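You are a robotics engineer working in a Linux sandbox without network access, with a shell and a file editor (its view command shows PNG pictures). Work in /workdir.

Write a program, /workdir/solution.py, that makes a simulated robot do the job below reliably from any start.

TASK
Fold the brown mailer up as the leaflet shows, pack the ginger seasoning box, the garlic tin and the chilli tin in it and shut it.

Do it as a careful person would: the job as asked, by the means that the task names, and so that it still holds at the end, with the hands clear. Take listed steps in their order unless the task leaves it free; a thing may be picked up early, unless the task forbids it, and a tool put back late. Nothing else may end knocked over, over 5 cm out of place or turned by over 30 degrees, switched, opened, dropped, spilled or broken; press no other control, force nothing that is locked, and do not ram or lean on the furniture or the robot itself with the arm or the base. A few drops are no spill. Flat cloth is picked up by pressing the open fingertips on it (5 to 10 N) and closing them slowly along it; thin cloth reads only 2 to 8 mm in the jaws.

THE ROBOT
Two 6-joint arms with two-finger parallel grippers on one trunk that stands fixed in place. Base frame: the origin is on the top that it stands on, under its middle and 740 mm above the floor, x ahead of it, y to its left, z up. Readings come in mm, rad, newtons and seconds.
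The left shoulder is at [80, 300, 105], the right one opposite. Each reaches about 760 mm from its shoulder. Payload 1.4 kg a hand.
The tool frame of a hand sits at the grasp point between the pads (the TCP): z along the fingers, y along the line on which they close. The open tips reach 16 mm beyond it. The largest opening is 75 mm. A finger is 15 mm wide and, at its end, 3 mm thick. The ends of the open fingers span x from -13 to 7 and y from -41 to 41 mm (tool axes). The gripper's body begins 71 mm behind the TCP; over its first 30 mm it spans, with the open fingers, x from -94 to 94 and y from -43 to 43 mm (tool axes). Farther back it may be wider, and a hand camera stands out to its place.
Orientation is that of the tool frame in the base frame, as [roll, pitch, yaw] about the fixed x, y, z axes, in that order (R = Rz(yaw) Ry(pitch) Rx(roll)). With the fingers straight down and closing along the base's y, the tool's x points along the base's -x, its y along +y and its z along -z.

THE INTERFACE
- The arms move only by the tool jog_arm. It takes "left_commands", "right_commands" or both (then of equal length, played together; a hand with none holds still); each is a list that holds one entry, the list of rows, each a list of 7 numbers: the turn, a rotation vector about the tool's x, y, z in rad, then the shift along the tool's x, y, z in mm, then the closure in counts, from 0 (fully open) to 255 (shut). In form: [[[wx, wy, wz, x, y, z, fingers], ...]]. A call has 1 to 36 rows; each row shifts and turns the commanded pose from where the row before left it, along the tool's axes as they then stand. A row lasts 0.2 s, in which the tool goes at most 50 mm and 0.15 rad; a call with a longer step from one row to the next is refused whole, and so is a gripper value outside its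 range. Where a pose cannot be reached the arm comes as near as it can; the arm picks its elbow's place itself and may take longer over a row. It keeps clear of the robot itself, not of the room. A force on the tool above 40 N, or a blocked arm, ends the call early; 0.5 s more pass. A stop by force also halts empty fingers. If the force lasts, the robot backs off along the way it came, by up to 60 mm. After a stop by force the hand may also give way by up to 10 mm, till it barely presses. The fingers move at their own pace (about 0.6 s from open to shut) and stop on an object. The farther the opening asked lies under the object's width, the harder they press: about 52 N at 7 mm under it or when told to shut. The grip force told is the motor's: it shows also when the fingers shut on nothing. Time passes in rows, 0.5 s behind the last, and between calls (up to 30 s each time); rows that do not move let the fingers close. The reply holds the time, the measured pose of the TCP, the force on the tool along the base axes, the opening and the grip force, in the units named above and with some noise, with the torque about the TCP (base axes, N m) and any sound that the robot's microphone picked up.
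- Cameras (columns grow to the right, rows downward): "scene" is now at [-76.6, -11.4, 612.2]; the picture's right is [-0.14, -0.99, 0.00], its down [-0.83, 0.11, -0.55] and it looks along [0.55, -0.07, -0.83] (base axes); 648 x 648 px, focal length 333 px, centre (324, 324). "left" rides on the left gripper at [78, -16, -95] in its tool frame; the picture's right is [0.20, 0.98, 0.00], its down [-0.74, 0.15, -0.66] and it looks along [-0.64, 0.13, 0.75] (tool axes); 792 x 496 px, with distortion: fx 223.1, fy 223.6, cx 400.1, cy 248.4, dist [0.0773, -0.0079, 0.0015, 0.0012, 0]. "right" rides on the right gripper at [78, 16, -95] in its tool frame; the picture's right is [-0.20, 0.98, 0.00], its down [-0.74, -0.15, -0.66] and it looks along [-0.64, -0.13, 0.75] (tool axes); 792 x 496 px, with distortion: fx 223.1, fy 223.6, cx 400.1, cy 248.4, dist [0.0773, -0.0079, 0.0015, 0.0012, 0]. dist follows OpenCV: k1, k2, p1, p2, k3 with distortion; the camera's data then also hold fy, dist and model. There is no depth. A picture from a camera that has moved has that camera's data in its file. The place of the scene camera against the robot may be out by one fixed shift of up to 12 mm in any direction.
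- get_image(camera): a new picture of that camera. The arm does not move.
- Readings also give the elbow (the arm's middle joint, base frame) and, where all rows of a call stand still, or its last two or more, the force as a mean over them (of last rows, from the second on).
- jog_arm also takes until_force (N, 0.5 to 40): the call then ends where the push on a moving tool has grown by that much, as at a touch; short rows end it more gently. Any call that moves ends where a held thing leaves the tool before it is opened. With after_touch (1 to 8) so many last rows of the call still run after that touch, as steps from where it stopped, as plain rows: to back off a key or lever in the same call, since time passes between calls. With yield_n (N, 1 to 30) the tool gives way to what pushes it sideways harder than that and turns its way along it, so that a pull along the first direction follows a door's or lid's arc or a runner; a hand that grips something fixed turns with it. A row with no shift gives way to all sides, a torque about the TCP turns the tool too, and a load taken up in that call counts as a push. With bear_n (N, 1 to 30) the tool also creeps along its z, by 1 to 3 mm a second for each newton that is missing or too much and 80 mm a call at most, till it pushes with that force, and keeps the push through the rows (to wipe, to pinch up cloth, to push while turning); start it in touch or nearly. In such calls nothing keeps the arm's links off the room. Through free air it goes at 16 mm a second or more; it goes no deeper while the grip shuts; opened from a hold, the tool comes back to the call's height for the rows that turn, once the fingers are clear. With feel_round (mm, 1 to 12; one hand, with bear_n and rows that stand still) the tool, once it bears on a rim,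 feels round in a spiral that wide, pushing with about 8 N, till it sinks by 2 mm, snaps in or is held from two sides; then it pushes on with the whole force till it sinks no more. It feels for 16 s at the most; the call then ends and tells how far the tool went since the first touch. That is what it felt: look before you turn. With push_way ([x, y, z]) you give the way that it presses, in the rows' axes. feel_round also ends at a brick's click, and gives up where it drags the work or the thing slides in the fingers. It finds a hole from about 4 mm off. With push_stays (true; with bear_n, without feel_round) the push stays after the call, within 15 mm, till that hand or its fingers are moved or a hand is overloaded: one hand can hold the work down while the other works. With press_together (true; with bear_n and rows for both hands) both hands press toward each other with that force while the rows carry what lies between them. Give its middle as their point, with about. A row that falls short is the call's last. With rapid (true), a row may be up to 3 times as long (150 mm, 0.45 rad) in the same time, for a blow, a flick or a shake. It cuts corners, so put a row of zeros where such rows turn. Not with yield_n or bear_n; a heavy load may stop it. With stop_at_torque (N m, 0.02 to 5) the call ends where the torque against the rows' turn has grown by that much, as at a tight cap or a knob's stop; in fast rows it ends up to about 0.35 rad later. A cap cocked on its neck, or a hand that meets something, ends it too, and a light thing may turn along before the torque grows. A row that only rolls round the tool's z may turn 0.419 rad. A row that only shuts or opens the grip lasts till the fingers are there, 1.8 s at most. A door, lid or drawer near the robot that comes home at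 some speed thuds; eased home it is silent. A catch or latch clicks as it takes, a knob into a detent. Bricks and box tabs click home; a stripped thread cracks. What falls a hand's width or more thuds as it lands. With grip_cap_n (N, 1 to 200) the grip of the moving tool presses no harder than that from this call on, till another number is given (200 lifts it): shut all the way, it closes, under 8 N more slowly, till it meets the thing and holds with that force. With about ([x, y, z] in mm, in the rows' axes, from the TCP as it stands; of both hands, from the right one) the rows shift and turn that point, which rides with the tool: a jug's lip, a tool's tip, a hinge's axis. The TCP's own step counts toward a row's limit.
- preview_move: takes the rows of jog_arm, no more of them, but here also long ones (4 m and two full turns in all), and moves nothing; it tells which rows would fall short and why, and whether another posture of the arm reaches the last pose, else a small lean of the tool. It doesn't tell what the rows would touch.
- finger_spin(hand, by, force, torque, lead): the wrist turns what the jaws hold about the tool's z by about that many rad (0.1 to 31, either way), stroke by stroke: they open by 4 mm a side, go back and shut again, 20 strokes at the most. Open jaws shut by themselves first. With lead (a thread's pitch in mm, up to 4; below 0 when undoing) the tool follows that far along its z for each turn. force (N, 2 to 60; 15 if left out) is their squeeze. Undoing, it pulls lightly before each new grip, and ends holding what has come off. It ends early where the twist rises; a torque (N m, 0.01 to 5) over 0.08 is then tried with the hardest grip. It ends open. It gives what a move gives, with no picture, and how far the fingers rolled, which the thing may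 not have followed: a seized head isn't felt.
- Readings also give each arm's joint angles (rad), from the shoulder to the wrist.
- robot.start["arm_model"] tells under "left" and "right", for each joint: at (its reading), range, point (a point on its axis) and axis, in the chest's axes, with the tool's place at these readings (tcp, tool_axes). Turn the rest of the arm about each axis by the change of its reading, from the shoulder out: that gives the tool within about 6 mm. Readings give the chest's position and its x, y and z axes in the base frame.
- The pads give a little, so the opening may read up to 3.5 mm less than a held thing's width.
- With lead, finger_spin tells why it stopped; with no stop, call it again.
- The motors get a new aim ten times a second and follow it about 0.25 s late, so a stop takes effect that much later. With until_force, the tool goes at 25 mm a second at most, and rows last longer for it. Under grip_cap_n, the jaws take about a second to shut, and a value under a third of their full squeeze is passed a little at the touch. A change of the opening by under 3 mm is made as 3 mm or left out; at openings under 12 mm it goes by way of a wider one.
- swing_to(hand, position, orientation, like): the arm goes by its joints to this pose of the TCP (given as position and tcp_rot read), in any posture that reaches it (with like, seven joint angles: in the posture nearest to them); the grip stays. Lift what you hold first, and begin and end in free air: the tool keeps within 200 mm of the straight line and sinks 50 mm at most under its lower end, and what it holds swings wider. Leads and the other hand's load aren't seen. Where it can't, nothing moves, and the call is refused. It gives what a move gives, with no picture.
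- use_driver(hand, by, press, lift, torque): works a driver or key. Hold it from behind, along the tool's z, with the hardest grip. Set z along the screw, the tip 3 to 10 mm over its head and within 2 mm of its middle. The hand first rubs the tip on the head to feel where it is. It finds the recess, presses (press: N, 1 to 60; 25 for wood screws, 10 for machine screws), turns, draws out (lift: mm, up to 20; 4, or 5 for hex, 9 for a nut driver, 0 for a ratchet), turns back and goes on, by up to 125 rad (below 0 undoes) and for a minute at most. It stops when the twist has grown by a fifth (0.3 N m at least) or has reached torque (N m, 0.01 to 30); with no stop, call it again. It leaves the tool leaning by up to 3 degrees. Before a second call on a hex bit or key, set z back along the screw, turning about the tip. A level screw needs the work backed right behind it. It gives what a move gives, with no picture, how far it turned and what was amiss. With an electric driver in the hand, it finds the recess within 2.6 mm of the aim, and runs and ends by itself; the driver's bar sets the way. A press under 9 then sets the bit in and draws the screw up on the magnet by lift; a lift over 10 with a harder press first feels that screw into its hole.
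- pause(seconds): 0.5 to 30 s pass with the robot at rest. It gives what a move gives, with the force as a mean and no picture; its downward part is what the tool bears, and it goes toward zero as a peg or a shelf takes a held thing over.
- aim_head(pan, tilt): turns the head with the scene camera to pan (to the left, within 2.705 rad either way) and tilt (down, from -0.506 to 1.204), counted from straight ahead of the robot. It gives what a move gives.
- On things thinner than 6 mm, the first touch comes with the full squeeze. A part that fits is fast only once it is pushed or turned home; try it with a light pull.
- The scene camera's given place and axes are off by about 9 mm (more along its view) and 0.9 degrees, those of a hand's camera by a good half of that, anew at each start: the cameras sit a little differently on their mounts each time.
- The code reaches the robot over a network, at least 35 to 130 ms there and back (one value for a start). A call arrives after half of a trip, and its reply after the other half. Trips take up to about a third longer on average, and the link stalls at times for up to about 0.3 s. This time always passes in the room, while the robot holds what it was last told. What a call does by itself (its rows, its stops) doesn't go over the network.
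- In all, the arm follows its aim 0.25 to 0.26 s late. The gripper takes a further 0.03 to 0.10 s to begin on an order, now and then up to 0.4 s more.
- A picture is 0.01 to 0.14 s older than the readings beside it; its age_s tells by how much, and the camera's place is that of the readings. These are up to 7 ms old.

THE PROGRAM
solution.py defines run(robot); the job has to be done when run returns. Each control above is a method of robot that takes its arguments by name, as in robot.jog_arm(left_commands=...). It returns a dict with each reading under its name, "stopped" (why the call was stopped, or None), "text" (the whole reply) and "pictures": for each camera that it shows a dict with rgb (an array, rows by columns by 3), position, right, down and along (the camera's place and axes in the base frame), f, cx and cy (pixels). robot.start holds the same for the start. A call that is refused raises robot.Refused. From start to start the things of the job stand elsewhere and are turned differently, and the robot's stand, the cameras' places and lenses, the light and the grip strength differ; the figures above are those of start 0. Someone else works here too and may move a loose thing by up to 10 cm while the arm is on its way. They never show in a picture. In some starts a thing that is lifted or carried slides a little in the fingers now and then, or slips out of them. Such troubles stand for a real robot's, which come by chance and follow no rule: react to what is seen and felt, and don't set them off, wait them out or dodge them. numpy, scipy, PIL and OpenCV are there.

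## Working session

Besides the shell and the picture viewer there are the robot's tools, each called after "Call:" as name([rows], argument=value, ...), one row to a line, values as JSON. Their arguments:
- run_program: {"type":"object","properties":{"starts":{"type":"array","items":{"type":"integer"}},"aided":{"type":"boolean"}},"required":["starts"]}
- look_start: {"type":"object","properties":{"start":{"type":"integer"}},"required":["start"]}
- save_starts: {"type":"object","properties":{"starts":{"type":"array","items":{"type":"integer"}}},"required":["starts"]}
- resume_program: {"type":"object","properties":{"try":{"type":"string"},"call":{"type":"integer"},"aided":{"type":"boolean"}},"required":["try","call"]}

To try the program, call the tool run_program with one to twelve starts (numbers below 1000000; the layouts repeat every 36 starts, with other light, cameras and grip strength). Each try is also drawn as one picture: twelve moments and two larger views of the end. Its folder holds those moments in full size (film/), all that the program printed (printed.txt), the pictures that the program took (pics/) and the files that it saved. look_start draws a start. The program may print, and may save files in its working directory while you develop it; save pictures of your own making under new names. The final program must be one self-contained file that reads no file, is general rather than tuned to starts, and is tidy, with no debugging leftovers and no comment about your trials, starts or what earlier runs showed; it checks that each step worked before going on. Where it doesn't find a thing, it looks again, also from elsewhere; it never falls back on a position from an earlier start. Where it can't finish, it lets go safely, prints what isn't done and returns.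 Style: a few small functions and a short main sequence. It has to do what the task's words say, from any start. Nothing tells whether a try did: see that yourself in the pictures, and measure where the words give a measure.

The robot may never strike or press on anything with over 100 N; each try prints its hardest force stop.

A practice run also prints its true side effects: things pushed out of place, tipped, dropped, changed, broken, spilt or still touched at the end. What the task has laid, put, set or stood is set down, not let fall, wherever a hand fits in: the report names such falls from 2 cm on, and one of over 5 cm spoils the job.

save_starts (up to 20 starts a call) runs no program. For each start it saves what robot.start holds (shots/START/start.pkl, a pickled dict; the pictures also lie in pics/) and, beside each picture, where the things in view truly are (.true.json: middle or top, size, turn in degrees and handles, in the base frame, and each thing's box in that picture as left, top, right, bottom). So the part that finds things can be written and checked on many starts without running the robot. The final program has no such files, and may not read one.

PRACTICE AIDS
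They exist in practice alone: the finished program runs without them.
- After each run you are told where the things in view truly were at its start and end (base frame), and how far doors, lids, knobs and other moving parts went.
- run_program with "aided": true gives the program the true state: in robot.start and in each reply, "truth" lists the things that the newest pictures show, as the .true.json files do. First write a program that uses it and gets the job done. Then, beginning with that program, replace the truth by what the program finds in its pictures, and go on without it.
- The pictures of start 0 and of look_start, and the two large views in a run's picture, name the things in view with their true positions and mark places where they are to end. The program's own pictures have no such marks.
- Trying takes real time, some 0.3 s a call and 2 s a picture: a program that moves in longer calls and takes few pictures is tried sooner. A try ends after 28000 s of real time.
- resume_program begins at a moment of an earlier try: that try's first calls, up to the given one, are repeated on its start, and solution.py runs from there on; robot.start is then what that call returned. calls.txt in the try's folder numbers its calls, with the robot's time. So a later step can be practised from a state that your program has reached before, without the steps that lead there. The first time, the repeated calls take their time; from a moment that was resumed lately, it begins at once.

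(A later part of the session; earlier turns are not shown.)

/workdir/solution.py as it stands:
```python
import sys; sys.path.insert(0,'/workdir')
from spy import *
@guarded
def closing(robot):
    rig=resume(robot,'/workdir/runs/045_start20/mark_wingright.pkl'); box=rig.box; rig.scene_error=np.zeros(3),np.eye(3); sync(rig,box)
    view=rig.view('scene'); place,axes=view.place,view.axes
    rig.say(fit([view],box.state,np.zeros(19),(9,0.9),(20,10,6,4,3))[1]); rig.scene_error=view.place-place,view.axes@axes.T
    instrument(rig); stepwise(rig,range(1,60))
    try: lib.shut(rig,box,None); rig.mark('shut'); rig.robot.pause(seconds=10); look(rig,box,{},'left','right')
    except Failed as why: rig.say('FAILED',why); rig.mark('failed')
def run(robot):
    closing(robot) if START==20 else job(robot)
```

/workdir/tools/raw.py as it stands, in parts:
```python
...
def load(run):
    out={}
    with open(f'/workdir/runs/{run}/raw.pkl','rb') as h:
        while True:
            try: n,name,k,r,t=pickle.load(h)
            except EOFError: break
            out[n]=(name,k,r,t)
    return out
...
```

```bash
ls -la --time-style=full-iso /workdir/runs/04[78]*/solution.py | cut -c30-
```

```text
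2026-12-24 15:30:19.113785870 +0000 /workdir/runs/047_start20/solution.py
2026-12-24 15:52:09.164152124 +0000 /workdir/runs/048_start36/solution.py
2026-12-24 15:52:01.623514527 +0000 /workdir/runs/048_start39/solution.py
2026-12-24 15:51:23.029534535 +0000 /workdir/runs/048_start42/solution.py
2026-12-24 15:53:00.326923891 +0000 /workdir/runs/048_start43/solution.py
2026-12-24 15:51:24.122954717 +0000 /workdir/runs/048_start52/solution.py
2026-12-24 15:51:22.760343611 +0000 /workdir/runs/048_start53/solution.py
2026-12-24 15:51:23.256217231 +0000 /workdir/runs/048_start56/solution.py
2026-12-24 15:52:59.973323574 +0000 /workdir/runs/048_start57/solution.py
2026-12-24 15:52:53.177834405 +0000 /workdir/runs/048_start59/solution.py
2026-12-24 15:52:04.352884494 +0000 /workdir/runs/048_start60/solution.py
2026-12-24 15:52:08.036241249 +0000 /workdir/runs/048_start63/solution.py
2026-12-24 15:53:00.780723357 +0000 /workdir/runs/048_start69/solution.py
```

```bash
cd /workdir && cut -c1-135 runs/047_start20/log.txt | sed -E 's/ (fe|be|ou|to|in)[+-][=?][-0-9]+//g' | head -24; ls runs/047_start20/v | head -20 | tr '\n' ' '
```

```text
#409 t=841 0.9103448275862069 | T(276,17,2)183 fr?90 ba?91 li?-4 tu?60 wi+=94 t
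#412 lower_lid L(311,16,214) e(0,-2,-1) F(-2,2,-2) g0  | T(276,17,2)183 fr=90 ba=91 li=-4 tu=60 wi+=
#413 lower_lid L(310,16,194) e(-1,-1,-1) F(0,-1,1) g0  | T(276,17,2)183 fr=90 ba=91 li=-4 tu=70 wi+=
#415 lower_lid L(291,15,186) e(1,-1,0) F(1,-1,0) g0  | T(276,17,2)183 fr=90 ba=91 li=4 tu=74 wi+=94 
#417 lower_lid L(272,14,176) e(2,-1,0) F(2,0,2) g0  | T(276,17,2)183 fr=90 ba=91 li=12 tu=79 wi+=94 
#419 lower_lid L(254,12,164) e(1,-2,0) F(2,-1,2) g0  | T(276,17,2)183 fr=90 ba=91 li=14 tu=89 wi+=94
#421 lower_lid L(237,12,149) e(0,-1,-1) F(2,-1,0) g0  | T(276,17,2)183 fr=90 ba=91 tu=71 wi+=94 fe-?
#423 lower_lid L(225,12,132) e(-1,0,-1) F(1,-1,0) g0  | T(276,17,2)183 fr=90 ba=91 tu=71 wi+=94 fe-?
#425 lower_lid L(215,12,114) e(-1,0,0) F(1,-1,2) g0  | T(276,17,2)183 fr=90 ba?91 tu=71 wi+=94
#427 lower_lid L(209,11,94) e(-1,0,0) F(1,-2,0) g0  | T(276,17,2)183 fr=90 ba=91 tu=71 wi+=94
#429 lower_lid L(206,11,73) e(-1,-1,-1) F(0,0,1) g0  | T(276,17,2)183 fr=90 ba=91 tu=71 wi+?94
#431 lower_lid L(216,9,111) e(1,-3,-1) F(-1,1,-1) g0  | T(276,17,2)183 fr=90 ba=91 tu=71 wi+=94 fe-?
#433 lower_lid L(235,10,145) e(2,-3,0) F(-2,1,-1) g0  | T(276,17,2)183 fr=90 ba=91 tu=71 wi+=94 fe-?
#435 lower_lid L(239,9,198) e(3,-4,0) F(-2,1,-2) g0  | T(276,17,2)183 fr=90 ba=91 tu=71 wi+=94
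#441 t=915 LOOK s25 0.85 d(2,0,0) li:1/-0 tu:69/71 | T(276,17,2)183 fr?90 ba?91 tu?71 wi+=94 
#445 lower_lid L(299,17,208) e(-1,0,0) F(-1,2,-2) g0  | T(276,17,2)183 fr=90 ba=91 tu=71 wi+=94 fe-?
#446 lower_lid L(298,17,188) e(-1,0,-1) F(1,-2,2) g0  | T(276,17,2)183 fr=90 ba=91 tu=76 wi+=94 fe-?
#448 lower_lid L(280,16,178) e(0,-1,0) F(1,0,2) g0  | T(276,17,2)183 fr=90 ba=91 li=8 tu=81 wi+=94 f
#450 lower_lid L(266,15,167) e(2,-1,0) F(2,0,3) g0  | T(276,17,2)183 fr=90 ba=91 li=15 tu=87 wi+=94 
#452 lower_lid L(251,14,156) e(1,-2,1) F(1,0,2) g0  | T(276,17,2)183 fr=90 ba=91 li=15 tu=96 wi+=94 
#454 lower_lid L(236,14,140) e(-1,-1,0) F(2,-1,1) g0  | T(276,17,2)183 fr=90 ba=91 tu=71 wi+=94 fe-?
#456 lower_lid L(226,14,124) e(-1,0,-1) F(2,0,0) g0  | T(276,17,2)183 fr=90 ba=91 tu=71 wi+=94
#458 lower_lid L(217,14,107) e(-2,0,-1) F(1,0,0) g0  | T(276,17,2)183 fr=90 ba=91 tu=71 wi+=94
#460 lower_lid L(213,14,89) e(-1,0,-1) F(1,-1,0) g0  | T(276,17,2)183 fr=90 ba=91 tu=71 wi+=94
0408.pkl 0409.pkl 0414.pkl 0416.pkl 0418.pkl 0420.pkl 0422.pkl 0424.pkl 0426.pkl 0428.pkl 0430.pkl 0432.pkl 0434.pkl 0436.pkl 0440.pkl 0441.pkl 0447.pkl 0449.pkl 0451.pkl 0453.pkl 
```

```bash
cd /workdir && python3 - <<'E'
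import pickle,sys
import spy
v=pickle.load(open('runs/047_start20/v/0451.pkl','rb'))
for k,t in v.all.items():
    if any(w in k for w in('wing','lid','tuck','top','inner','back wall')): print(k,{a:b for a,b in t.items() if a not in('name','box','pixel')})
E
cat tools/v.py | head -30; python3 tools/v.py -c 220 170 420 370 -k 3 -n 3 -o n 047_start20:409,418,420 047_start20:451,453,455
```

```text
right wall top {'centre': [280.0, -78.0, 65.0], 'moves': 'turns', 'axis': [-1.0, -0.05, 0.0], 'pivot': [281.0, -82.0, 65.0], 'now': 87.2, 'shut_open': [90.0, 0.0]}
right inner wall {'centre': [280.0, -74.0, 34.0], 'handles': [[280.0, -74.0, 11.0]], 'moves': 'turns', 'axis': [-1.0, -0.05, 0.0], 'pivot': [280.0, -75.0, 65.0], 'now': 92.1, 'shut_open': [90.0, 0.0]}
left inner wall {'centre': [271.0, 108.0, 34.0], 'handles': [[271.0, 108.0, 10.0]], 'moves': 'turns', 'axis': [1.0, 0.05, 0.0], 'pivot': [271.0, 109.0, 65.0], 'now': 90.0, 'shut_open': [90.0, 0.0]}
left wall top {'centre': [271.0, 112.0, 65.0], 'moves': 'turns', 'axis': [1.0, 0.05, 0.0], 'pivot': [271.0, 116.0, 65.0], 'now': 89.4, 'shut_open': [90.0, 0.0]}
back wall {'centre': [332.0, 20.0, 33.0], 'moves': 'turns', 'axis': [0.05, -1.0, 0.0], 'pivot': [332.0, 20.0, 2.0], 'now': 91.2, 'shut_open': [90.0, 0.0]}
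right lid wing {'centre': [297.0, -67.0, 111.0], 'handles': [[272.0, -67.0, 115.0]], 'moves': 'turns', 'axis': [0.29, 0.01, -0.96], 'pivot': [320.0, -68.0, 116.0], 'now': 94.2, 'shut_open': [90.0, 0.0]}
lid {'centre': [315.0, 19.0, 117.0], 'moves': 'turns', 'axis': [0.05, -1.0, 0.0], 'pivot': [331.0, 20.0, 65.0], 'now': 15.4, 'shut_open': [90.0, 0.0]}
left lid wing {'centre': [289.0, 102.0, 111.0], 'handles': [[264.0, 99.0, 115.0]], 'moves': 'turns', 'axis': [-0.29, -0.01, 0.96], 'pivot': [311.0, 106.0, 116.0], 'now': 96.0, 'shut_open': [90.0, 0.0]}
tuck flap {'centre': [272.0, 17.0, 163.0], 'handles': [[253.0, 16.0, 158.0]], 'moves': 'turns', 'axis': [0.05, -1.0, 0.0], 'pivot': [300.0, 18.0, 170.0], 'now': 87.4, 'shut_open': [90.0, 0.0]}
"""v.py [-c x0 y0 x1 y1] [-k scale] [-n cols] [-o t|b|n overlay] run_start:call ..."""
import sys,os,glob; sys.path.insert(0,'/workdir'); os.makedirs('/tmp/x',exist_ok=True); os.chdir('/tmp/x')
from spy import *
from PIL import Image
a=sys.argv[1:]; crop=None; k=1; cols=2; ov='n'; ims=[]; gamma=1
while a:
    x=a.pop(0)
    if x=='-c': crop=[int(a.pop(0)) for _ in range(4)]
    elif x=='-k': k=float(a.pop(0))
    elif x=='-n': cols=int(a.pop(0))
    elif x=='-o': ov=a.pop(0)
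    elif x=='-g': gamma=float(a.pop(0))
    else:
        r,cs=x.split(':'); n,s=r.split('_'); d=glob.glob(f'/workdir/runs/{int(n):03d}_start{s}')+glob.glob(f'/workdir/runs/{int(n):03d}_start{s}_*')
        for c in cs.split(','):
            v=load_view(f'{d[0]}/v/{int(c):04d}.pkl'); v.rgb=(255*(v.rgb/255)**gamma).astype(np.uint8); st={'n':None,'t':v.truth,'b':v.box.state if v.box else None}[ov]
            if ov=='t' and v.box: st=np.r_[v.box.state[:3],st[3:]]
            im=draw(v,st,k)
            if ov!='n':
                for arm in v.arms.values():
                    p,R=arm.pose()
                    for sg in(1,-1):
                        for xx in(7,-7):
                            m=(v.project(p+R@vec(xx,sg*arm.gap/2,16))+.5)*k-.5
                            if abs(m).max()<3000: cv2.circle(im,tuple(m.round().astype(int).tolist()),2,(0,255,0) if xx>0 else (0,255,255),-1)
            if crop: im=im[int(crop[1]*k):int(crop[3]*k),int(crop[0]*k):int(crop[2]*k)]
            im=np.ascontiguousarray(im); cv2.putText(im,f'{s}:{c}',(4,16),0,.55,(255,255,0),1); ims.append(im)
H=max(i.shape[0] for i in ims); W=max(i.shape[1] for i in ims); ims=[np.pad(i,((0,H-i.shape[0]),(0,W-i.shape[1]),(0,0))) for i in ims]
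while len(ims)%cols: ims.append(ims[0]*0)
Image.fromarray(np.vstack([np.hstack(ims[i:i+cols]) for i in range(0,len(ims),cols)])).save('/workdir/out/a.png')Traceback (most recent call last):
  File "/workdir/tools/v.py", line 16, in <module>
    v=load_view(f'{d[0]}/v/{int(c):04d}.pkl'); v.rgb=(255*(v.rgb/255)**gamma).astype(np.uint8); st={'n':None,'t':v.truth,'b':v.box.state if v.box else None}[ov]
                   ~^^^
IndexError: list index out of range
```

View /workdir/out/a.png

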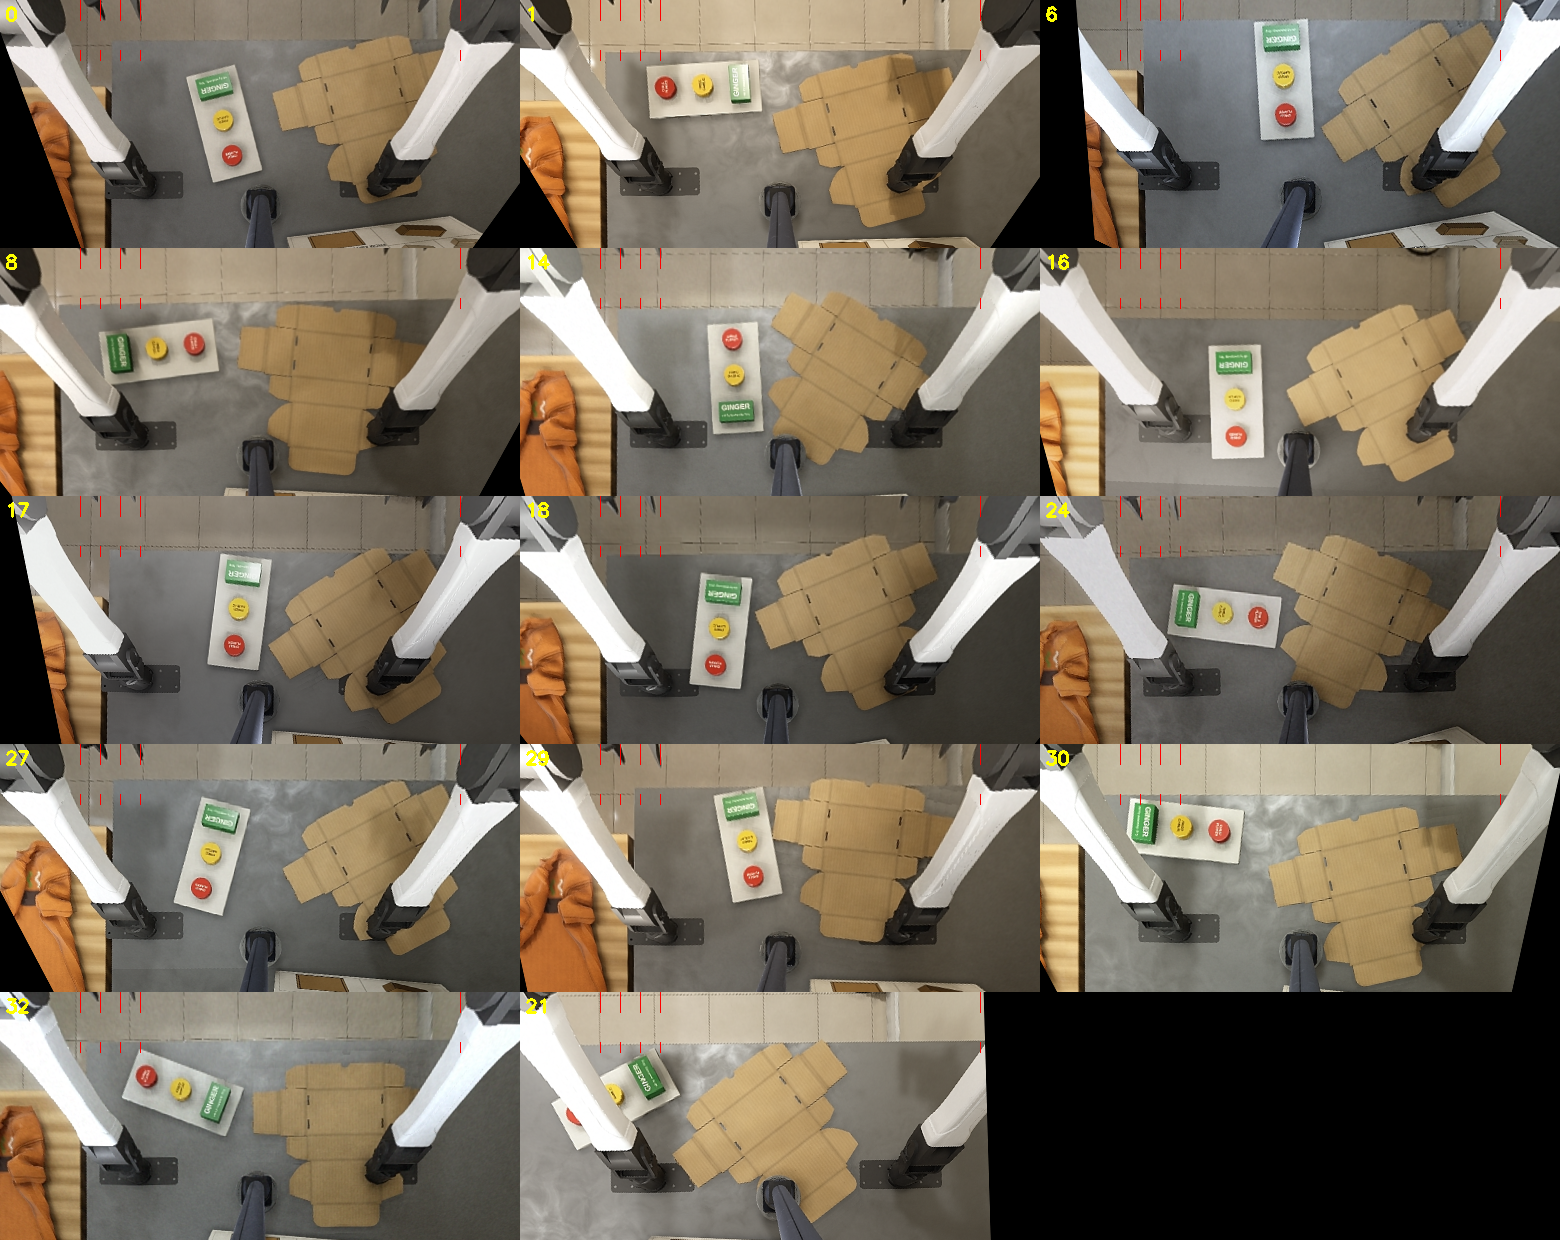

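```bash
cd /workdir && python3 tools/v.py -c 200 130 440 370 -k 2 -n 3 -o n 47_20:409,420,453 && cp out/a.png out/b.png && python3 tools/v.py -k 1.5 -o n 47_20:441
```

```text
(no output)
```

View /workdir/out/b.png

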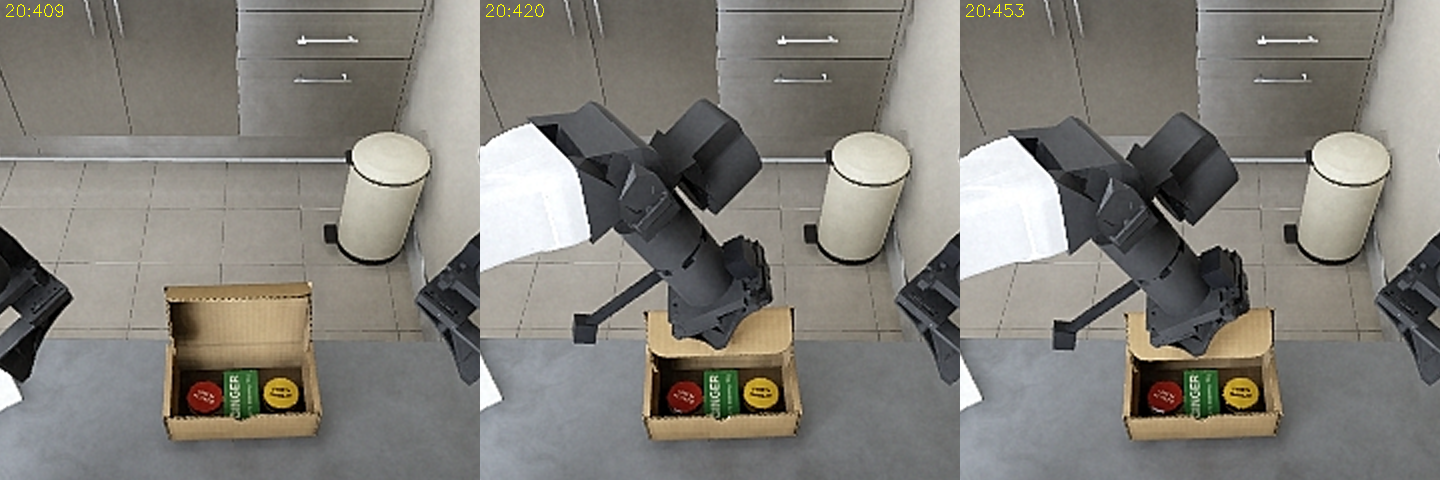

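View /workdir/out/a.png

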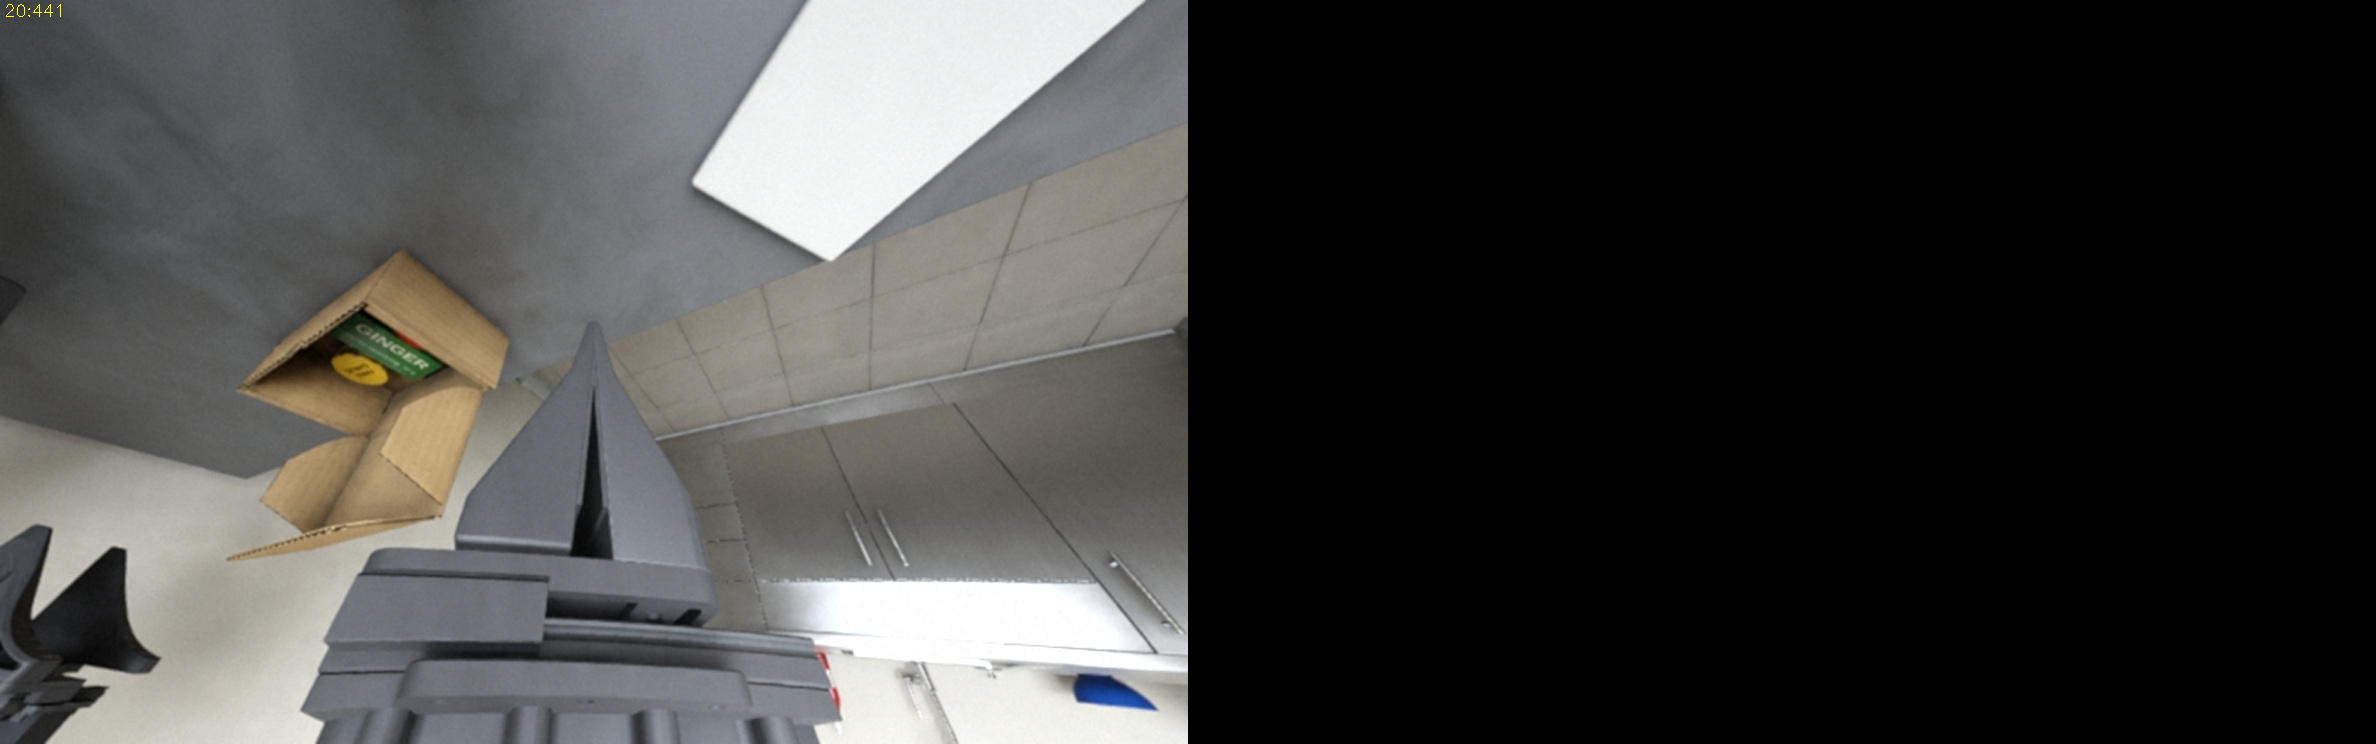

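```bash
cd /workdir && cat sim/replica.py; cat /tmp/t14.py
```

```text
"""Local MuJoCo stand-in for the robot and the mailer (development only)."""
import sys,pickle,copy; sys.path.insert(0,'/workdir')
import mujoco, lib
from lib import *
from scipy.spatial import ConvexHull
import selfcol
K=vec(250,330,330,16,15,9); DT=0.002
def f(*a): return ' '.join(f'{x:.6g}' for x in np.ravel(a))
def mm(*a): return f(np.ravel(a)/1000)
def arm_xml(h,err):
    s=-SIDE[h]; j=lambda i,ax,ref=0: f'<joint name="{h}{i}" axis="{f(ax)}" ref="{ref}" armature="{.1 if i<3 else .004}" damping="{K[i]*.05}" frictionloss="{K[i]*FRICTION[i]}"/>'
    I=lambda m:f'<inertial pos="0 0 0" mass="{m}" diaginertia="{f([m*.002]*3)}"/>'
    G='class="g"'; fing=''
    for sg,n in((1,'a'),(-1,'b')):
        fing+=f'<body name="{h}{n}" gravcomp="1">{I(.05)}<joint name="{h}{n}" type="slide" axis="0 {sg} 0" range="-0.0005 0.0375" damping="40" armature=".2"/><geom name="{h}_tip{n}" class="pad" mesh="tip{n}"/><geom name="{h}_root{n}" class="pad" mesh="root{n}"/></body>'
    cy=16*s
    return f'''<body pos="{mm(base_of(h)+err[:3])}" gravcomp="1">{I(1)}<joint name="{h}sag" type="slide" axis="0 0 1" stiffness="6000" damping="200"/>
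<body gravcomp="1">{I(.5)}{j(0,Z*s)}<body pos=".02 0 0" gravcomp="1">{I(.5)}{j(1,Y)}<geom name="{h}_upper" {G} type="capsule" fromto="0 0 0 0 0 .264" size=".04"/>
<body pos="0 0 .264" gravcomp="1">{I(.5)}{j(2,Y,np.pi/2)}<geom name="{h}_fore" {G} type="capsule" fromto="0 0 .03 .245 0 .06" size=".035"/>
<body pos=".245 0 .06" gravcomp="1">{I(.3)}{j(3,Y)}<geom name="{h}_link" {G} type="capsule" fromto="0 0 0 .074 0 0" size=".033"/><geom name="{h}_m5" {G} type="box" pos=".074 0 .06" size=".03 .03 .03"/>
<body pos=".074 0 0" gravcomp="1">{I(.3)}{j(4,-Z*s,np.pi/2)}<body gravcomp="1">{I(.3)}{j(5,X*s)}
<body name="{h}" pos="{mm(rot(Y*np.pi/2)@(-WRIST+err[3:6]))}" quat="{f(Rotation.from_matrix(rot(Y*np.pi/2)@rot(np.radians(err[6:]))).as_quat()[[3,0,1,2]])}" gravcomp="1">{I(.1)}
<geom name="{h}_body" {G} type="box" pos="{mm(-42,0,-80)}" size="{mm(48,44,13)}"/><geom name="{h}_motor" {G} type="cylinder" pos="{mm(-44,0,-120)}" size=".031 .04"/>
<geom name="{h}_cam" {G} type="box" pos="{mm(80,cy,-98)}" size="{mm(13,13,13)}"/><geom name="{h}_stick" {G} type="capsule" fromto="{mm(-15,cy*.4,-125,78,cy,-100)}" size=".005"/>
{fing}</body></body></body></body></body></body></body></body>'''
def model_xml(P):
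    assets=''
    for sg,n in((1,'a'),(-1,'b')):
        ring=lambda z,x0,t:[(x,sg*y,z) for x in(x0,7 if z<10 else 4) for y in(0,t)]
        assets+=f'<mesh name="tip{n}" vertex="{mm(ring(16,-2,3)+ring(-14,-26,3+30*P["slope"]))}"/><mesh name="root{n}" vertex="{mm(ring(-14,-26,3+30*P["slope"])+ring(-58,-80,3+66*P["slope"]))}"/>'
    def panel(n):
        nonlocal assets
        parent,pt,way,o=PANELS[n]; o=o.copy()
        if n.startswith('inner'): o[:,1]=o[:,1].clip(-230,230)
        if 'ear' in n: o[:,0]=np.sign(o[:,0])*abs(o[:,0]).clip(60.1)
        if n=='base': o[:,1]=o[:,1].clip(-97,97); o[:,0]=o[:,0].clip(-55.2,55.2)
        o=o[ConvexHull(o).vertices]; assets+=f'<mesh name="{n}" vertex="{mm([(*p,z) for p in o for z in (0,3)])}"/>'
        kids=''.join(panel(c) for c in NAMES if PANELS[c][0]==n)
        g=f'<geom name="{n}" class="card" mesh="{n}"/>'
        if not parent: return f'<body name="base"><freejoint name="base"/>{g}{kids}</body>'
        t=np.cross(way,Z)[:2]; on=o[abs((o-pt[:2])@way[:2])<1]@t; k=P['k']*np.ptp(on)/1000*(P['kt'] if n[:3] in('top','inn') else P['ke'] if 'ear' in n else 1)
        return f'<body name="{n}"><joint name="{n}" pos="{mm(pt)}" axis="{f(way[1],-way[0],0)}" stiffness="{k}" damping="{k*.04}" frictionloss="{k*np.radians(8)}" solimpfriction=".9999 .9999 .001" solreffriction=".004 1" armature="2e-5" range="-2.5 3.1"/>{g}{kids}</body>'
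    box=panel('base'); arms=''.join(arm_xml(h,P['err'][h]) for h in HANDS)
    act=''.join(f'<position joint="{h}{i}" kp="{K[i]}"/>' for h in HANDS for i in range(6))+''.join(f'<position name="{h}{n}" joint="{h}{n}" kp="15000" forcelimited="true" forcerange="-52 52"/>' for h in HANDS for n in 'ab')
    eq=''.join(f'<joint joint1="{h}a" joint2="{h}b" solref=".004 1" solimp=".99 .999 .001"/>' for h in HANDS)
    return f'''<mujoco><compiler angle="radian"/><option timestep="{DT}" integrator="implicitfast" cone="elliptic" impratio="5" iterations="30" noslip_iterations="2"><flag multiccd="enable"/></option>
<default><geom solref=".004 1" solimp=".98 .995 .001"/><default class="g"><geom contype="1" conaffinity="6" friction="{P['body']}" priority="2"/></default><default class="pad"><geom type="mesh" contype="1" conaffinity="6" friction="{P['pad']} .004" condim="4" priority="2"/></default>
<default class="card"><geom type="mesh" contype="2" conaffinity="7" density="150" friction="{P['card']}"/></default></default>
<asset>{assets}</asset><worldbody><geom name="table" type="box" contype="4" conaffinity="3" priority="1" friction="{P['table']}" pos="{mm(P['edge']-500,0,-20)}" size=".5 .8 .02"/>{arms}{box}</worldbody><equality>{eq}</equality><actuator>{act}</actuator></mujoco>'''
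START=pickle.load(open('/workdir/shots/20/start.pkl','rb'))
class Sim:
    class Refused(Exception): pass
    def __init__(s,seed=0,noise=1.0,**over):
        r=s.rng=np.random.default_rng(seed); u=lambda a,b:(a+b)/2+noise*r.uniform(-1,1)*(b-a)/2
        s.noise=noise; s.P=P=dict(kt=u(1.8,2.8),ke=1,grip=u(.36,.44),k=u(.6,.9),pad=u(.6,1.1),body=.7,card=u(.4,.7),table=u(.35,.75),edge=u(335,450),slope=u(.27,.38),err={h:noise*r.normal(0,[.7,.7,.5,.7,.7,.3,.3,.3,.3]) for h in HANDS}); P.update(over)
        m=s.m=mujoco.MjModel.from_xml_string(model_xml(P)); d=s.d=mujoco.MjData(m)
        s.qa={h:np.array([m.joint(f'{h}{i}').qposadr[0] for i in range(6)]) for h in HANDS}
        s.ha=np.array([m.joint(n).qposadr[0] for n in NAMES[1:]]); s.creep=np.zeros(16); s.hi=np.zeros(16); s.lo=np.zeros(16); s.b0=m.joint('base').qposadr[0]
        s.cmd={}; s.grip={}; s.cap={}; s.target={}; s.ga={}; s.latched=set(); s.film=[]; s.bumps={}; s.fmax=0; s.n=0; s.tag=''
        s.owner=np.array([0 if m.geom(i).name.startswith('left_') else 1 if m.geom(i).name.startswith('right_') else -1 for i in range(m.ngeom)])
        for i,h in enumerate(HANDS):
            p,R=vec(300,300*SIDE[h],300),lean(X,45,-X); s.cmd[h]=(p,R); q=ik(h,p,R)[0]; d.qpos[s.qa[h]]=q; d.ctrl[6*i:6*i+6]=q; s.target[h]=q
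            s.grip[h]=s.ga[h]=75.; s.cap[h]=52*P['grip']
            for n in 'ab': d.joint(h+n).qpos=.0375; d.actuator(h+n).ctrl=.0375
        s.put(230,0,180)
    def put(s,x,y,front,peaks={}):
        a=np.radians(front)/2; s.d.qpos[s.b0:s.b0+7]=x/1e3,y/1e3,0.0002,np.cos(a),0,0,np.sin(a)
        for n,p in peaks.items():
            i=NAMES.index(n)-1; s.hi[i]=p; s.d.qpos[s.ha[i]]=np.radians(min(.51*p-1,83))
        s.plastic(); mujoco.mj_forward(s.m,s.d); s.start=dict(START,**s.reply())
    def angles(s): return np.degrees(s.d.qpos[s.ha])
    def state(s):
        b=s.d.body('base'); R=b.xmat.reshape(3,3); return np.r_[b.xpos[:2]*1e3,np.degrees(np.arctan2(R[1,0],R[0,0]))%360,s.angles()]
    def plastic(s):
        a=s.angles(); s.hi=np.maximum(s.hi,a); s.lo=np.minimum(s.lo,a)
        s.creep+=(np.minimum(.83*a-39,76.5)-s.creep).clip(0)*.02/2.5
        rest=np.maximum((.51*s.hi-8).clip(0,76.5),s.creep)+(.51*s.lo+8).clip(None,0)*(s.hi<40)
        for sd in '+-':
            i=[NAMES.index(n+sd)-1 for n in('outer','top','inner')]
            if sd not in s.latched and abs(a[i].sum()-270)<4 and a[i[0]]>85:
                s.latched.add(sd)
                for n in('outer','top','inner'): s.m.joint(n+sd).stiffness[:]*=10; s.m.joint(n+sd).damping[:]*=10
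            if sd in s.latched: rest[i]=90
        s.m.qpos_spring[s.ha]=np.radians(rest)
    def forces(s):
        F=np.zeros((2,3)); w=np.zeros(6); c=s.d.contact; o=s.owner[c.geom]
        for i in np.flatnonzero(o.max(1)>=0):
            mujoco.mj_contactForce(s.m,s.d,i,w); g=c.frame[i].reshape(3,3).T@w[:3]; k=int(o[i,1]>=0); F[o[i,k]]+=g*(1 if k else -1)
            a,b=s.m.geom(c.geom[i,k]).name,s.m.geom(c.geom[i,1-k]).name
            if w[0]>.3 and '_tip' not in a and '_root' not in a: key=a[0].upper()+a[a.index('_'):]+':'+b; s.bumps[key]=max(s.bumps.get(key,0),w[0])
        return F
    def tick(s):
        d=s.d
        for i,h in enumerate(HANDS):
            d.ctrl[6*i:6*i+6]+=(s.target[h]-d.ctrl[6*i:6*i+6])*.12
            s.ga[h]+=np.clip(s.grip[h]-s.ga[h],-2.5,2.5)
            for n in 'ab': a=s.m.actuator(h+n); a.forcerange[:]=-s.cap[h],52; d.ctrl[a.id]=(s.ga[h]-(8 if s.ga[h]<.5 else 0))/2000
        mujoco.mj_step(s.m,d,10); s.plastic(); s.n+=1
        if s.n%10==0: s.film.append((s.tag,d.geom_xpos.copy(),d.geom_xmat.copy()))
    def reading(s,h): return fk(h,s.d.qpos[s.qa[h]])[:2]
    def reply(s,stopped=None):
        r=dict(text='',stopped=stopped,clock=s.d.time); F=s.forces()
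        for i,h in enumerate(HANDS):
            p,R=s.reading(h); r[h+'_position']=p; r[h+'_tcp_rot']=Rotation.from_matrix(R).as_euler('xyz')
            r[h+'_finger_gap']=max(0,2000*s.d.joint(h+'a').qpos[0]-.7); r[h+'_wrist_force']=F[i]+s.rng.normal(0,1.2*s.noise,3); r[h+'_wrist_torque']=np.zeros(3)
        return r
    def jog_arm(s,until_force=None,grip_cap_n=None,**k):
        rows={h:k[h+'_commands'][0] for h in HANDS if h+'_commands' in k}; stopped=None; F0=s.F=s.forces()
        for h in rows:
            if grip_cap_n: s.cap[h]=min(grip_cap_n,52)*s.P['grip']
        for i in range(len(next(iter(rows.values())))):
            old=dict(s.cmd); n=10
            for h in rows:
                assert np.linalg.norm(rows[h][i][:3])<.15 and np.linalg.norm(rows[h][i][3:6])<50
                s.grip[h]=75*(1-rows[h][i][6]/255)
                if until_force: n=max(n,int(np.linalg.norm(rows[h][i][3:6])*2))
            for t in range(1,n+1):
                for h in rows:
                    r=np.array(rows[h][i][:6])*t/n; p,R=old[h]; s.cmd[h]=(p+R@r[3:],R@rot(r[:3]))
                    if t%2==0: s.target[h]=ik(h,*s.cmd[h])[0]
                s.tick()
                if t%2==0:
                    F=s.F=.5*s.F+.5*s.forces(); big=np.linalg.norm(F,axis=1).max(); s.fmax=max(s.fmax,big)
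                    if big>40: stopped='force'
                    if until_force and max(np.linalg.norm((F-F0)[HANDS.index(h)]) for h in rows)>until_force: stopped='touch'
                    if stopped: break
            if stopped:
                for h in rows: s.cmd[h]=s.reading(h); s.target[h]=ik(h,*s.cmd[h])[0]
                break
        for _ in range(30): s.tick()
        return s.reply(stopped)
    def pause(s,seconds):
        for _ in range(int(seconds*50)): s.tick()
        return s.reply()
    def aim_head(s,**k): return s.reply()
    def preview_move(s,**k): return selfcol.preview(s.cmd,k)
    def shapes(s):
        if not hasattr(s,'_sh'):
            s._sh=[]; m=s.m
            for i in range(m.ngeom):
                g=m.geom(i); z=g.size; t=g.type[0]; ring=np.array([(np.cos(a),np.sin(a),0) for a in np.arange(10)*np.pi/5])*z[0]
                if t==7: k=g.dataid[0]; v=m.mesh_vert[m.mesh_vertadr[k]:][:m.mesh_vertnum[k]].astype(float)
                elif t==6: v=np.array([(a,b,c) for a in(-1,1) for b in(-1,1) for c in(-1,1)])*z
                else: v=np.r_[ring+Z*z[1],ring-Z*z[1]]
                H=ConvexHull(v); n=g.name
                col=(225,225,225) if n=='table' else (90,110,170) if n.startswith('left_') else (100,160,100) if n.startswith('right_') else (235,150,90) if 'ear' in n else (200,120,160) if 'wing' in n else (230,200,110) if n[:3] in('inn','top','tuc') else (205,165,115)
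                s._sh.append((n,v,H.equations,H.simplices,col))
        return s._sh
    def draw(s,frame=-1,az=200,el=30,span=420,size=330,centre=None):
        tag,xp,xm=s.film[frame]; e=vec(np.cos(np.radians(az))*np.cos(np.radians(el)),np.sin(np.radians(az))*np.cos(np.radians(el)),np.sin(np.radians(el)))
        r=unit(np.cross(Z,e)); A=np.array([r,np.cross(r,e),e]); c=vec(*s.state()[:2],55) if centre is None else vec(*centre); k=size/span
        im=np.full((size,size,3),255,np.uint8); zb=np.full((size,size),-1e9); ids=np.full((size,size),-1); yy,xx=np.mgrid[:size,:size]
        for i,(n,v,eq,tri,col) in enumerate(s.shapes()):
            if n.endswith(('upper','fore')): continue
            R=A@xm[i].reshape(3,3); w=(v@R.T*1e3+A@(xp[i]*1e3-c))*k+(size/2,size/2,0)
            for t,q in zip(tri,eq):
                nn=R@q[:3]
                if nn[2]<1e-3: continue
                mk=np.zeros((size,size),np.uint8); cv2.fillConvexPoly(mk,np.int32(w[t,:2]*16),1,shift=4); mk=mk>0
                z=(w[t[0],2]-((xx[mk]-w[t[0],0])*nn[0]+(yy[mk]-w[t[0],1])*nn[1])/nn[2]).clip(w[t,2].min(),w[t,2].max()); ok=z>zb[mk]; a,b=yy[mk][ok],xx[mk][ok]
                zb[a,b]=z[ok]; im[a,b]=np.array(col)*(.55+.45*abs(nn@unit(vec(.3,-.5,.8)))); ids[a,b]=i
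        im[1:,1:][(ids[1:,1:]!=ids[:-1,1:])|(ids[1:,1:]!=ids[1:,:-1])]=40
        cv2.putText(im,f'{frame} {tag}',(3,12),0,.4,(200,0,0),1); return im
    def sheet(s,frames,cols=4,views=({},),out='/workdir/out/a.png'):
        from PIL import Image
        ims=[s.draw(fr,**v) for v in views for fr in frames]
        while len(ims)%cols: ims.append(ims[0]*0+255)
        Image.fromarray(np.vstack([np.hstack(ims[i:i+cols]) for i in range(0,len(ims),cols)])).save(out)
def I(v): return '('+','.join(str(int(round(x))) for x in v)+')'
SH={n:(''.join(w[0] for w in n.rstrip('+-').split()) if 'ear' in n else n.rstrip('+-')[:2])+(n[-1] if n[-1] in '+-' else '') for n in NAMES}
def show(st): return I(st[:3])+' '+' '.join(f"{SH[n]}={a:.0f}" for n,a in zip(NAMES[1:],st[3:]) if abs(a)>2.5)
class SRig(Rig):
    loud=False
    def __init__(s,sim):
        Rig.__init__(s,sim)
        for a in s.arms.values(): a.set_error(np.r_[np.zeros(8),2.5,np.zeros(6)])
    def play(s,plans,**k):
        r=Rig.play(s,plans,**k); sim=s.robot
        if s.loud or (r and r!='touch' and s.loud is not None):
            o=f'{len(sim.film)-1} {sim.tag}'
            for h in plans: a=s.arms[h]; p,R=a.pose(); o+=f" {h[0].upper()}{I(p+R[:,2]*TIP)} e{I(p-a.goal[0])} F{I(a.force)} g{a.gap:.0f}"
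            print(o,r or '','|',show(sim.state()),' '.join(f'{k}{v:.0f}' for k,v in sim.bumps.items())); sim.bumps={}
        return r
    def say(s,*a):
        sim=s.robot
        if s.loud is not None: print(len(sim.film)-1,*a,'|',show(sim.state()),' '.join(f'{k}{v:.0f}' for k,v in sim.bumps.items())); sim.bumps={}
def look(rig,box,*a,**k):
    sim=rig.robot
    if not isinstance(sim,Sim): return True
    rig.box=box; box.state[:]=sim.state()+sim.noise*sim.rng.normal(0,np.r_[1,1,.4,np.ones(16)*1.5]); return True
lib.look=look
def fresh(seed=0,noise=1.0,pose=(230,0,180),peaks={},**over):
    sim=Sim(seed,noise,**over); sim.put(*pose,peaks); sim.pause(.5); rig=SRig(sim); box=Box(*pose); look(rig,box); return sim,rig,box

class Ideal:
    """no physics: perfect tracking, records joint room and nearness to the mast"""
    def __init__(s):
        s.P={h:[vec(300,300*SIDE[h],300),lean(X,45,-X),75] for h in HANDS}; s.start=dict(START,**s.out()); s.clear(); s.film=[0]; s.tag=''; s.bumps={}
    def clear(s): s.room={h:(9,0) for h in HANDS}; s.mast=999; s.base=999; s.t=0
    def out(s):
        r=dict(text='',stopped=None)
        for h,(p,R,g) in s.P.items(): r.update({h+'_position':p,h+'_tcp_rot':Rotation.from_matrix(R).as_euler('xyz'),h+'_finger_gap':max(g,20),h+'_wrist_force':np.zeros(3)})
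        return r
    def jog_arm(s,**k):
        s.t+=.6+.2*max(len(k.get(h+'_commands',[[]])[0]) for h in HANDS)
        for h in HANDS:
            for row in k.get(h+'_commands',[[]])[0]:
                p,R,g=s.P[h]; p=p+R@row[3:6]; R=R@rot(row[:3]); s.P[h]=[p,R,75*(1-row[6]/255)]
                q,room=ik(h,p,R); s.room[h]=min(s.room[h],(room,int(np.minimum(q-Q_LOW,Q_HIGH-q).argmin())+1))
                pts=[p+R@a for a in(Z*16,WRIST,vec(80,0,-95))]; s.mast=min(s.mast,selfcol.body_gap(h,p,R)); s.base=min(s.base,selfcol.hand_gap(s.P['left'][:2],s.P['right'][:2]))
        return s.out()
    def aim_head(s,**k): return s.out()
    def preview_move(s,**k): return selfcol.preview(s.P,k)
def kin(skill,angles={},poses=((245,-20),(295,0),(345,0),(245,-100),(295,-120),(345,-120))):
    for x,y in poses:
        r=Ideal(); rig=Rig(r)
        for a in rig.arms.values(): a.set_error(np.r_[np.zeros(8),2.5,np.zeros(6)])
        box=rig.box=Box(x,y,180).bent(angles); stand_by(rig,box,*HANDS); r.clear(); e=''
        try: skill(rig,box)
        except Failed as x_: e=str(x_)
        print(e and f'[{x},{y}: {e[4:9]}{e[e.find(chr(91)):] if chr(91) in e else chr(63)}]' or ''.join(f'{h[0]}{r.room[h][0]:.2f}j{r.room[h][1]} ' for h in HANDS if r.room[h][0]<9)+f'B{r.mast:.0f} H{r.base:.0f}',end=' | ')
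    print(f't{r.t:.0f}')
def contacts(sim,hand='right'):
    """contacts of a hand: panel, flat place on it, place in the tool frame, force"""
    d,m=sim.d,sim.m; b=d.body(hand); R=b.xmat.reshape(3,3); w=np.zeros(6); o={}
    for i,c in enumerate(d.contact):
        n=[m.geom(g).name for g in c.geom]; k=[x.startswith(hand) for x in n]
        if sum(k)!=1: continue
        mujoco.mj_contactForce(m,d,i,w); j=k.index(False); pb=d.body(m.geom(c.geom[j]).bodyid[0])
        if w[0]>.2: o.setdefault((n[j],n[1-j][-4:]),[]).append((w[0],pb.xmat.reshape(3,3).T@(c.pos-pb.xpos)*1e3,R.T@(c.pos-b.xpos)*1e3))
    return ' '.join(f"{k[0]}/{k[1]}:{I(max(v,key=lambda a:a[0])[1][:2])}t{I(max(v,key=lambda a:a[0])[2])}N{sum(a[0] for a in v):.0f}" for k,v in o.items())
import sys; sys.path.insert(0,'/tmp')
from t12 import *
seed=int(sys.argv[1]); noise=float(sys.argv[2])
sim,rig,box=latched(seed,noise,{'tuck':58,'wing+':94,'wing-':94})
def step(tag,f,*a):
    sim.tag=tag; f(rig,box,*a); stand_by(rig,box,a[0]); look(rig,box); rig.say(tag)
stand_by(rig,box,*HANDS)
rig.loud=len(sys.argv)>3
if rig.loud: stepwise(rig)
step('lower',lower_lid,'left'); back=brace(rig,box,'right'); look(rig,box); rig.say('braced')
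rig.loud=len(sys.argv)>3
if rig.loud: stepwise(rig)
n=len(sim.film); step('tuck',tuck_in,'left'); m=len(sim.film)
rig.loud=False; rig.__dict__.pop('move',0); rig.move({'right':back}); stand_by(rig,box,'right')
step('press',press_lid,'left')
if len(sys.argv)>3: sim.sheet(np.linspace(n+25,m-20,8).astype(int),views=(dict(az=-90,el=5,span=300),))
```

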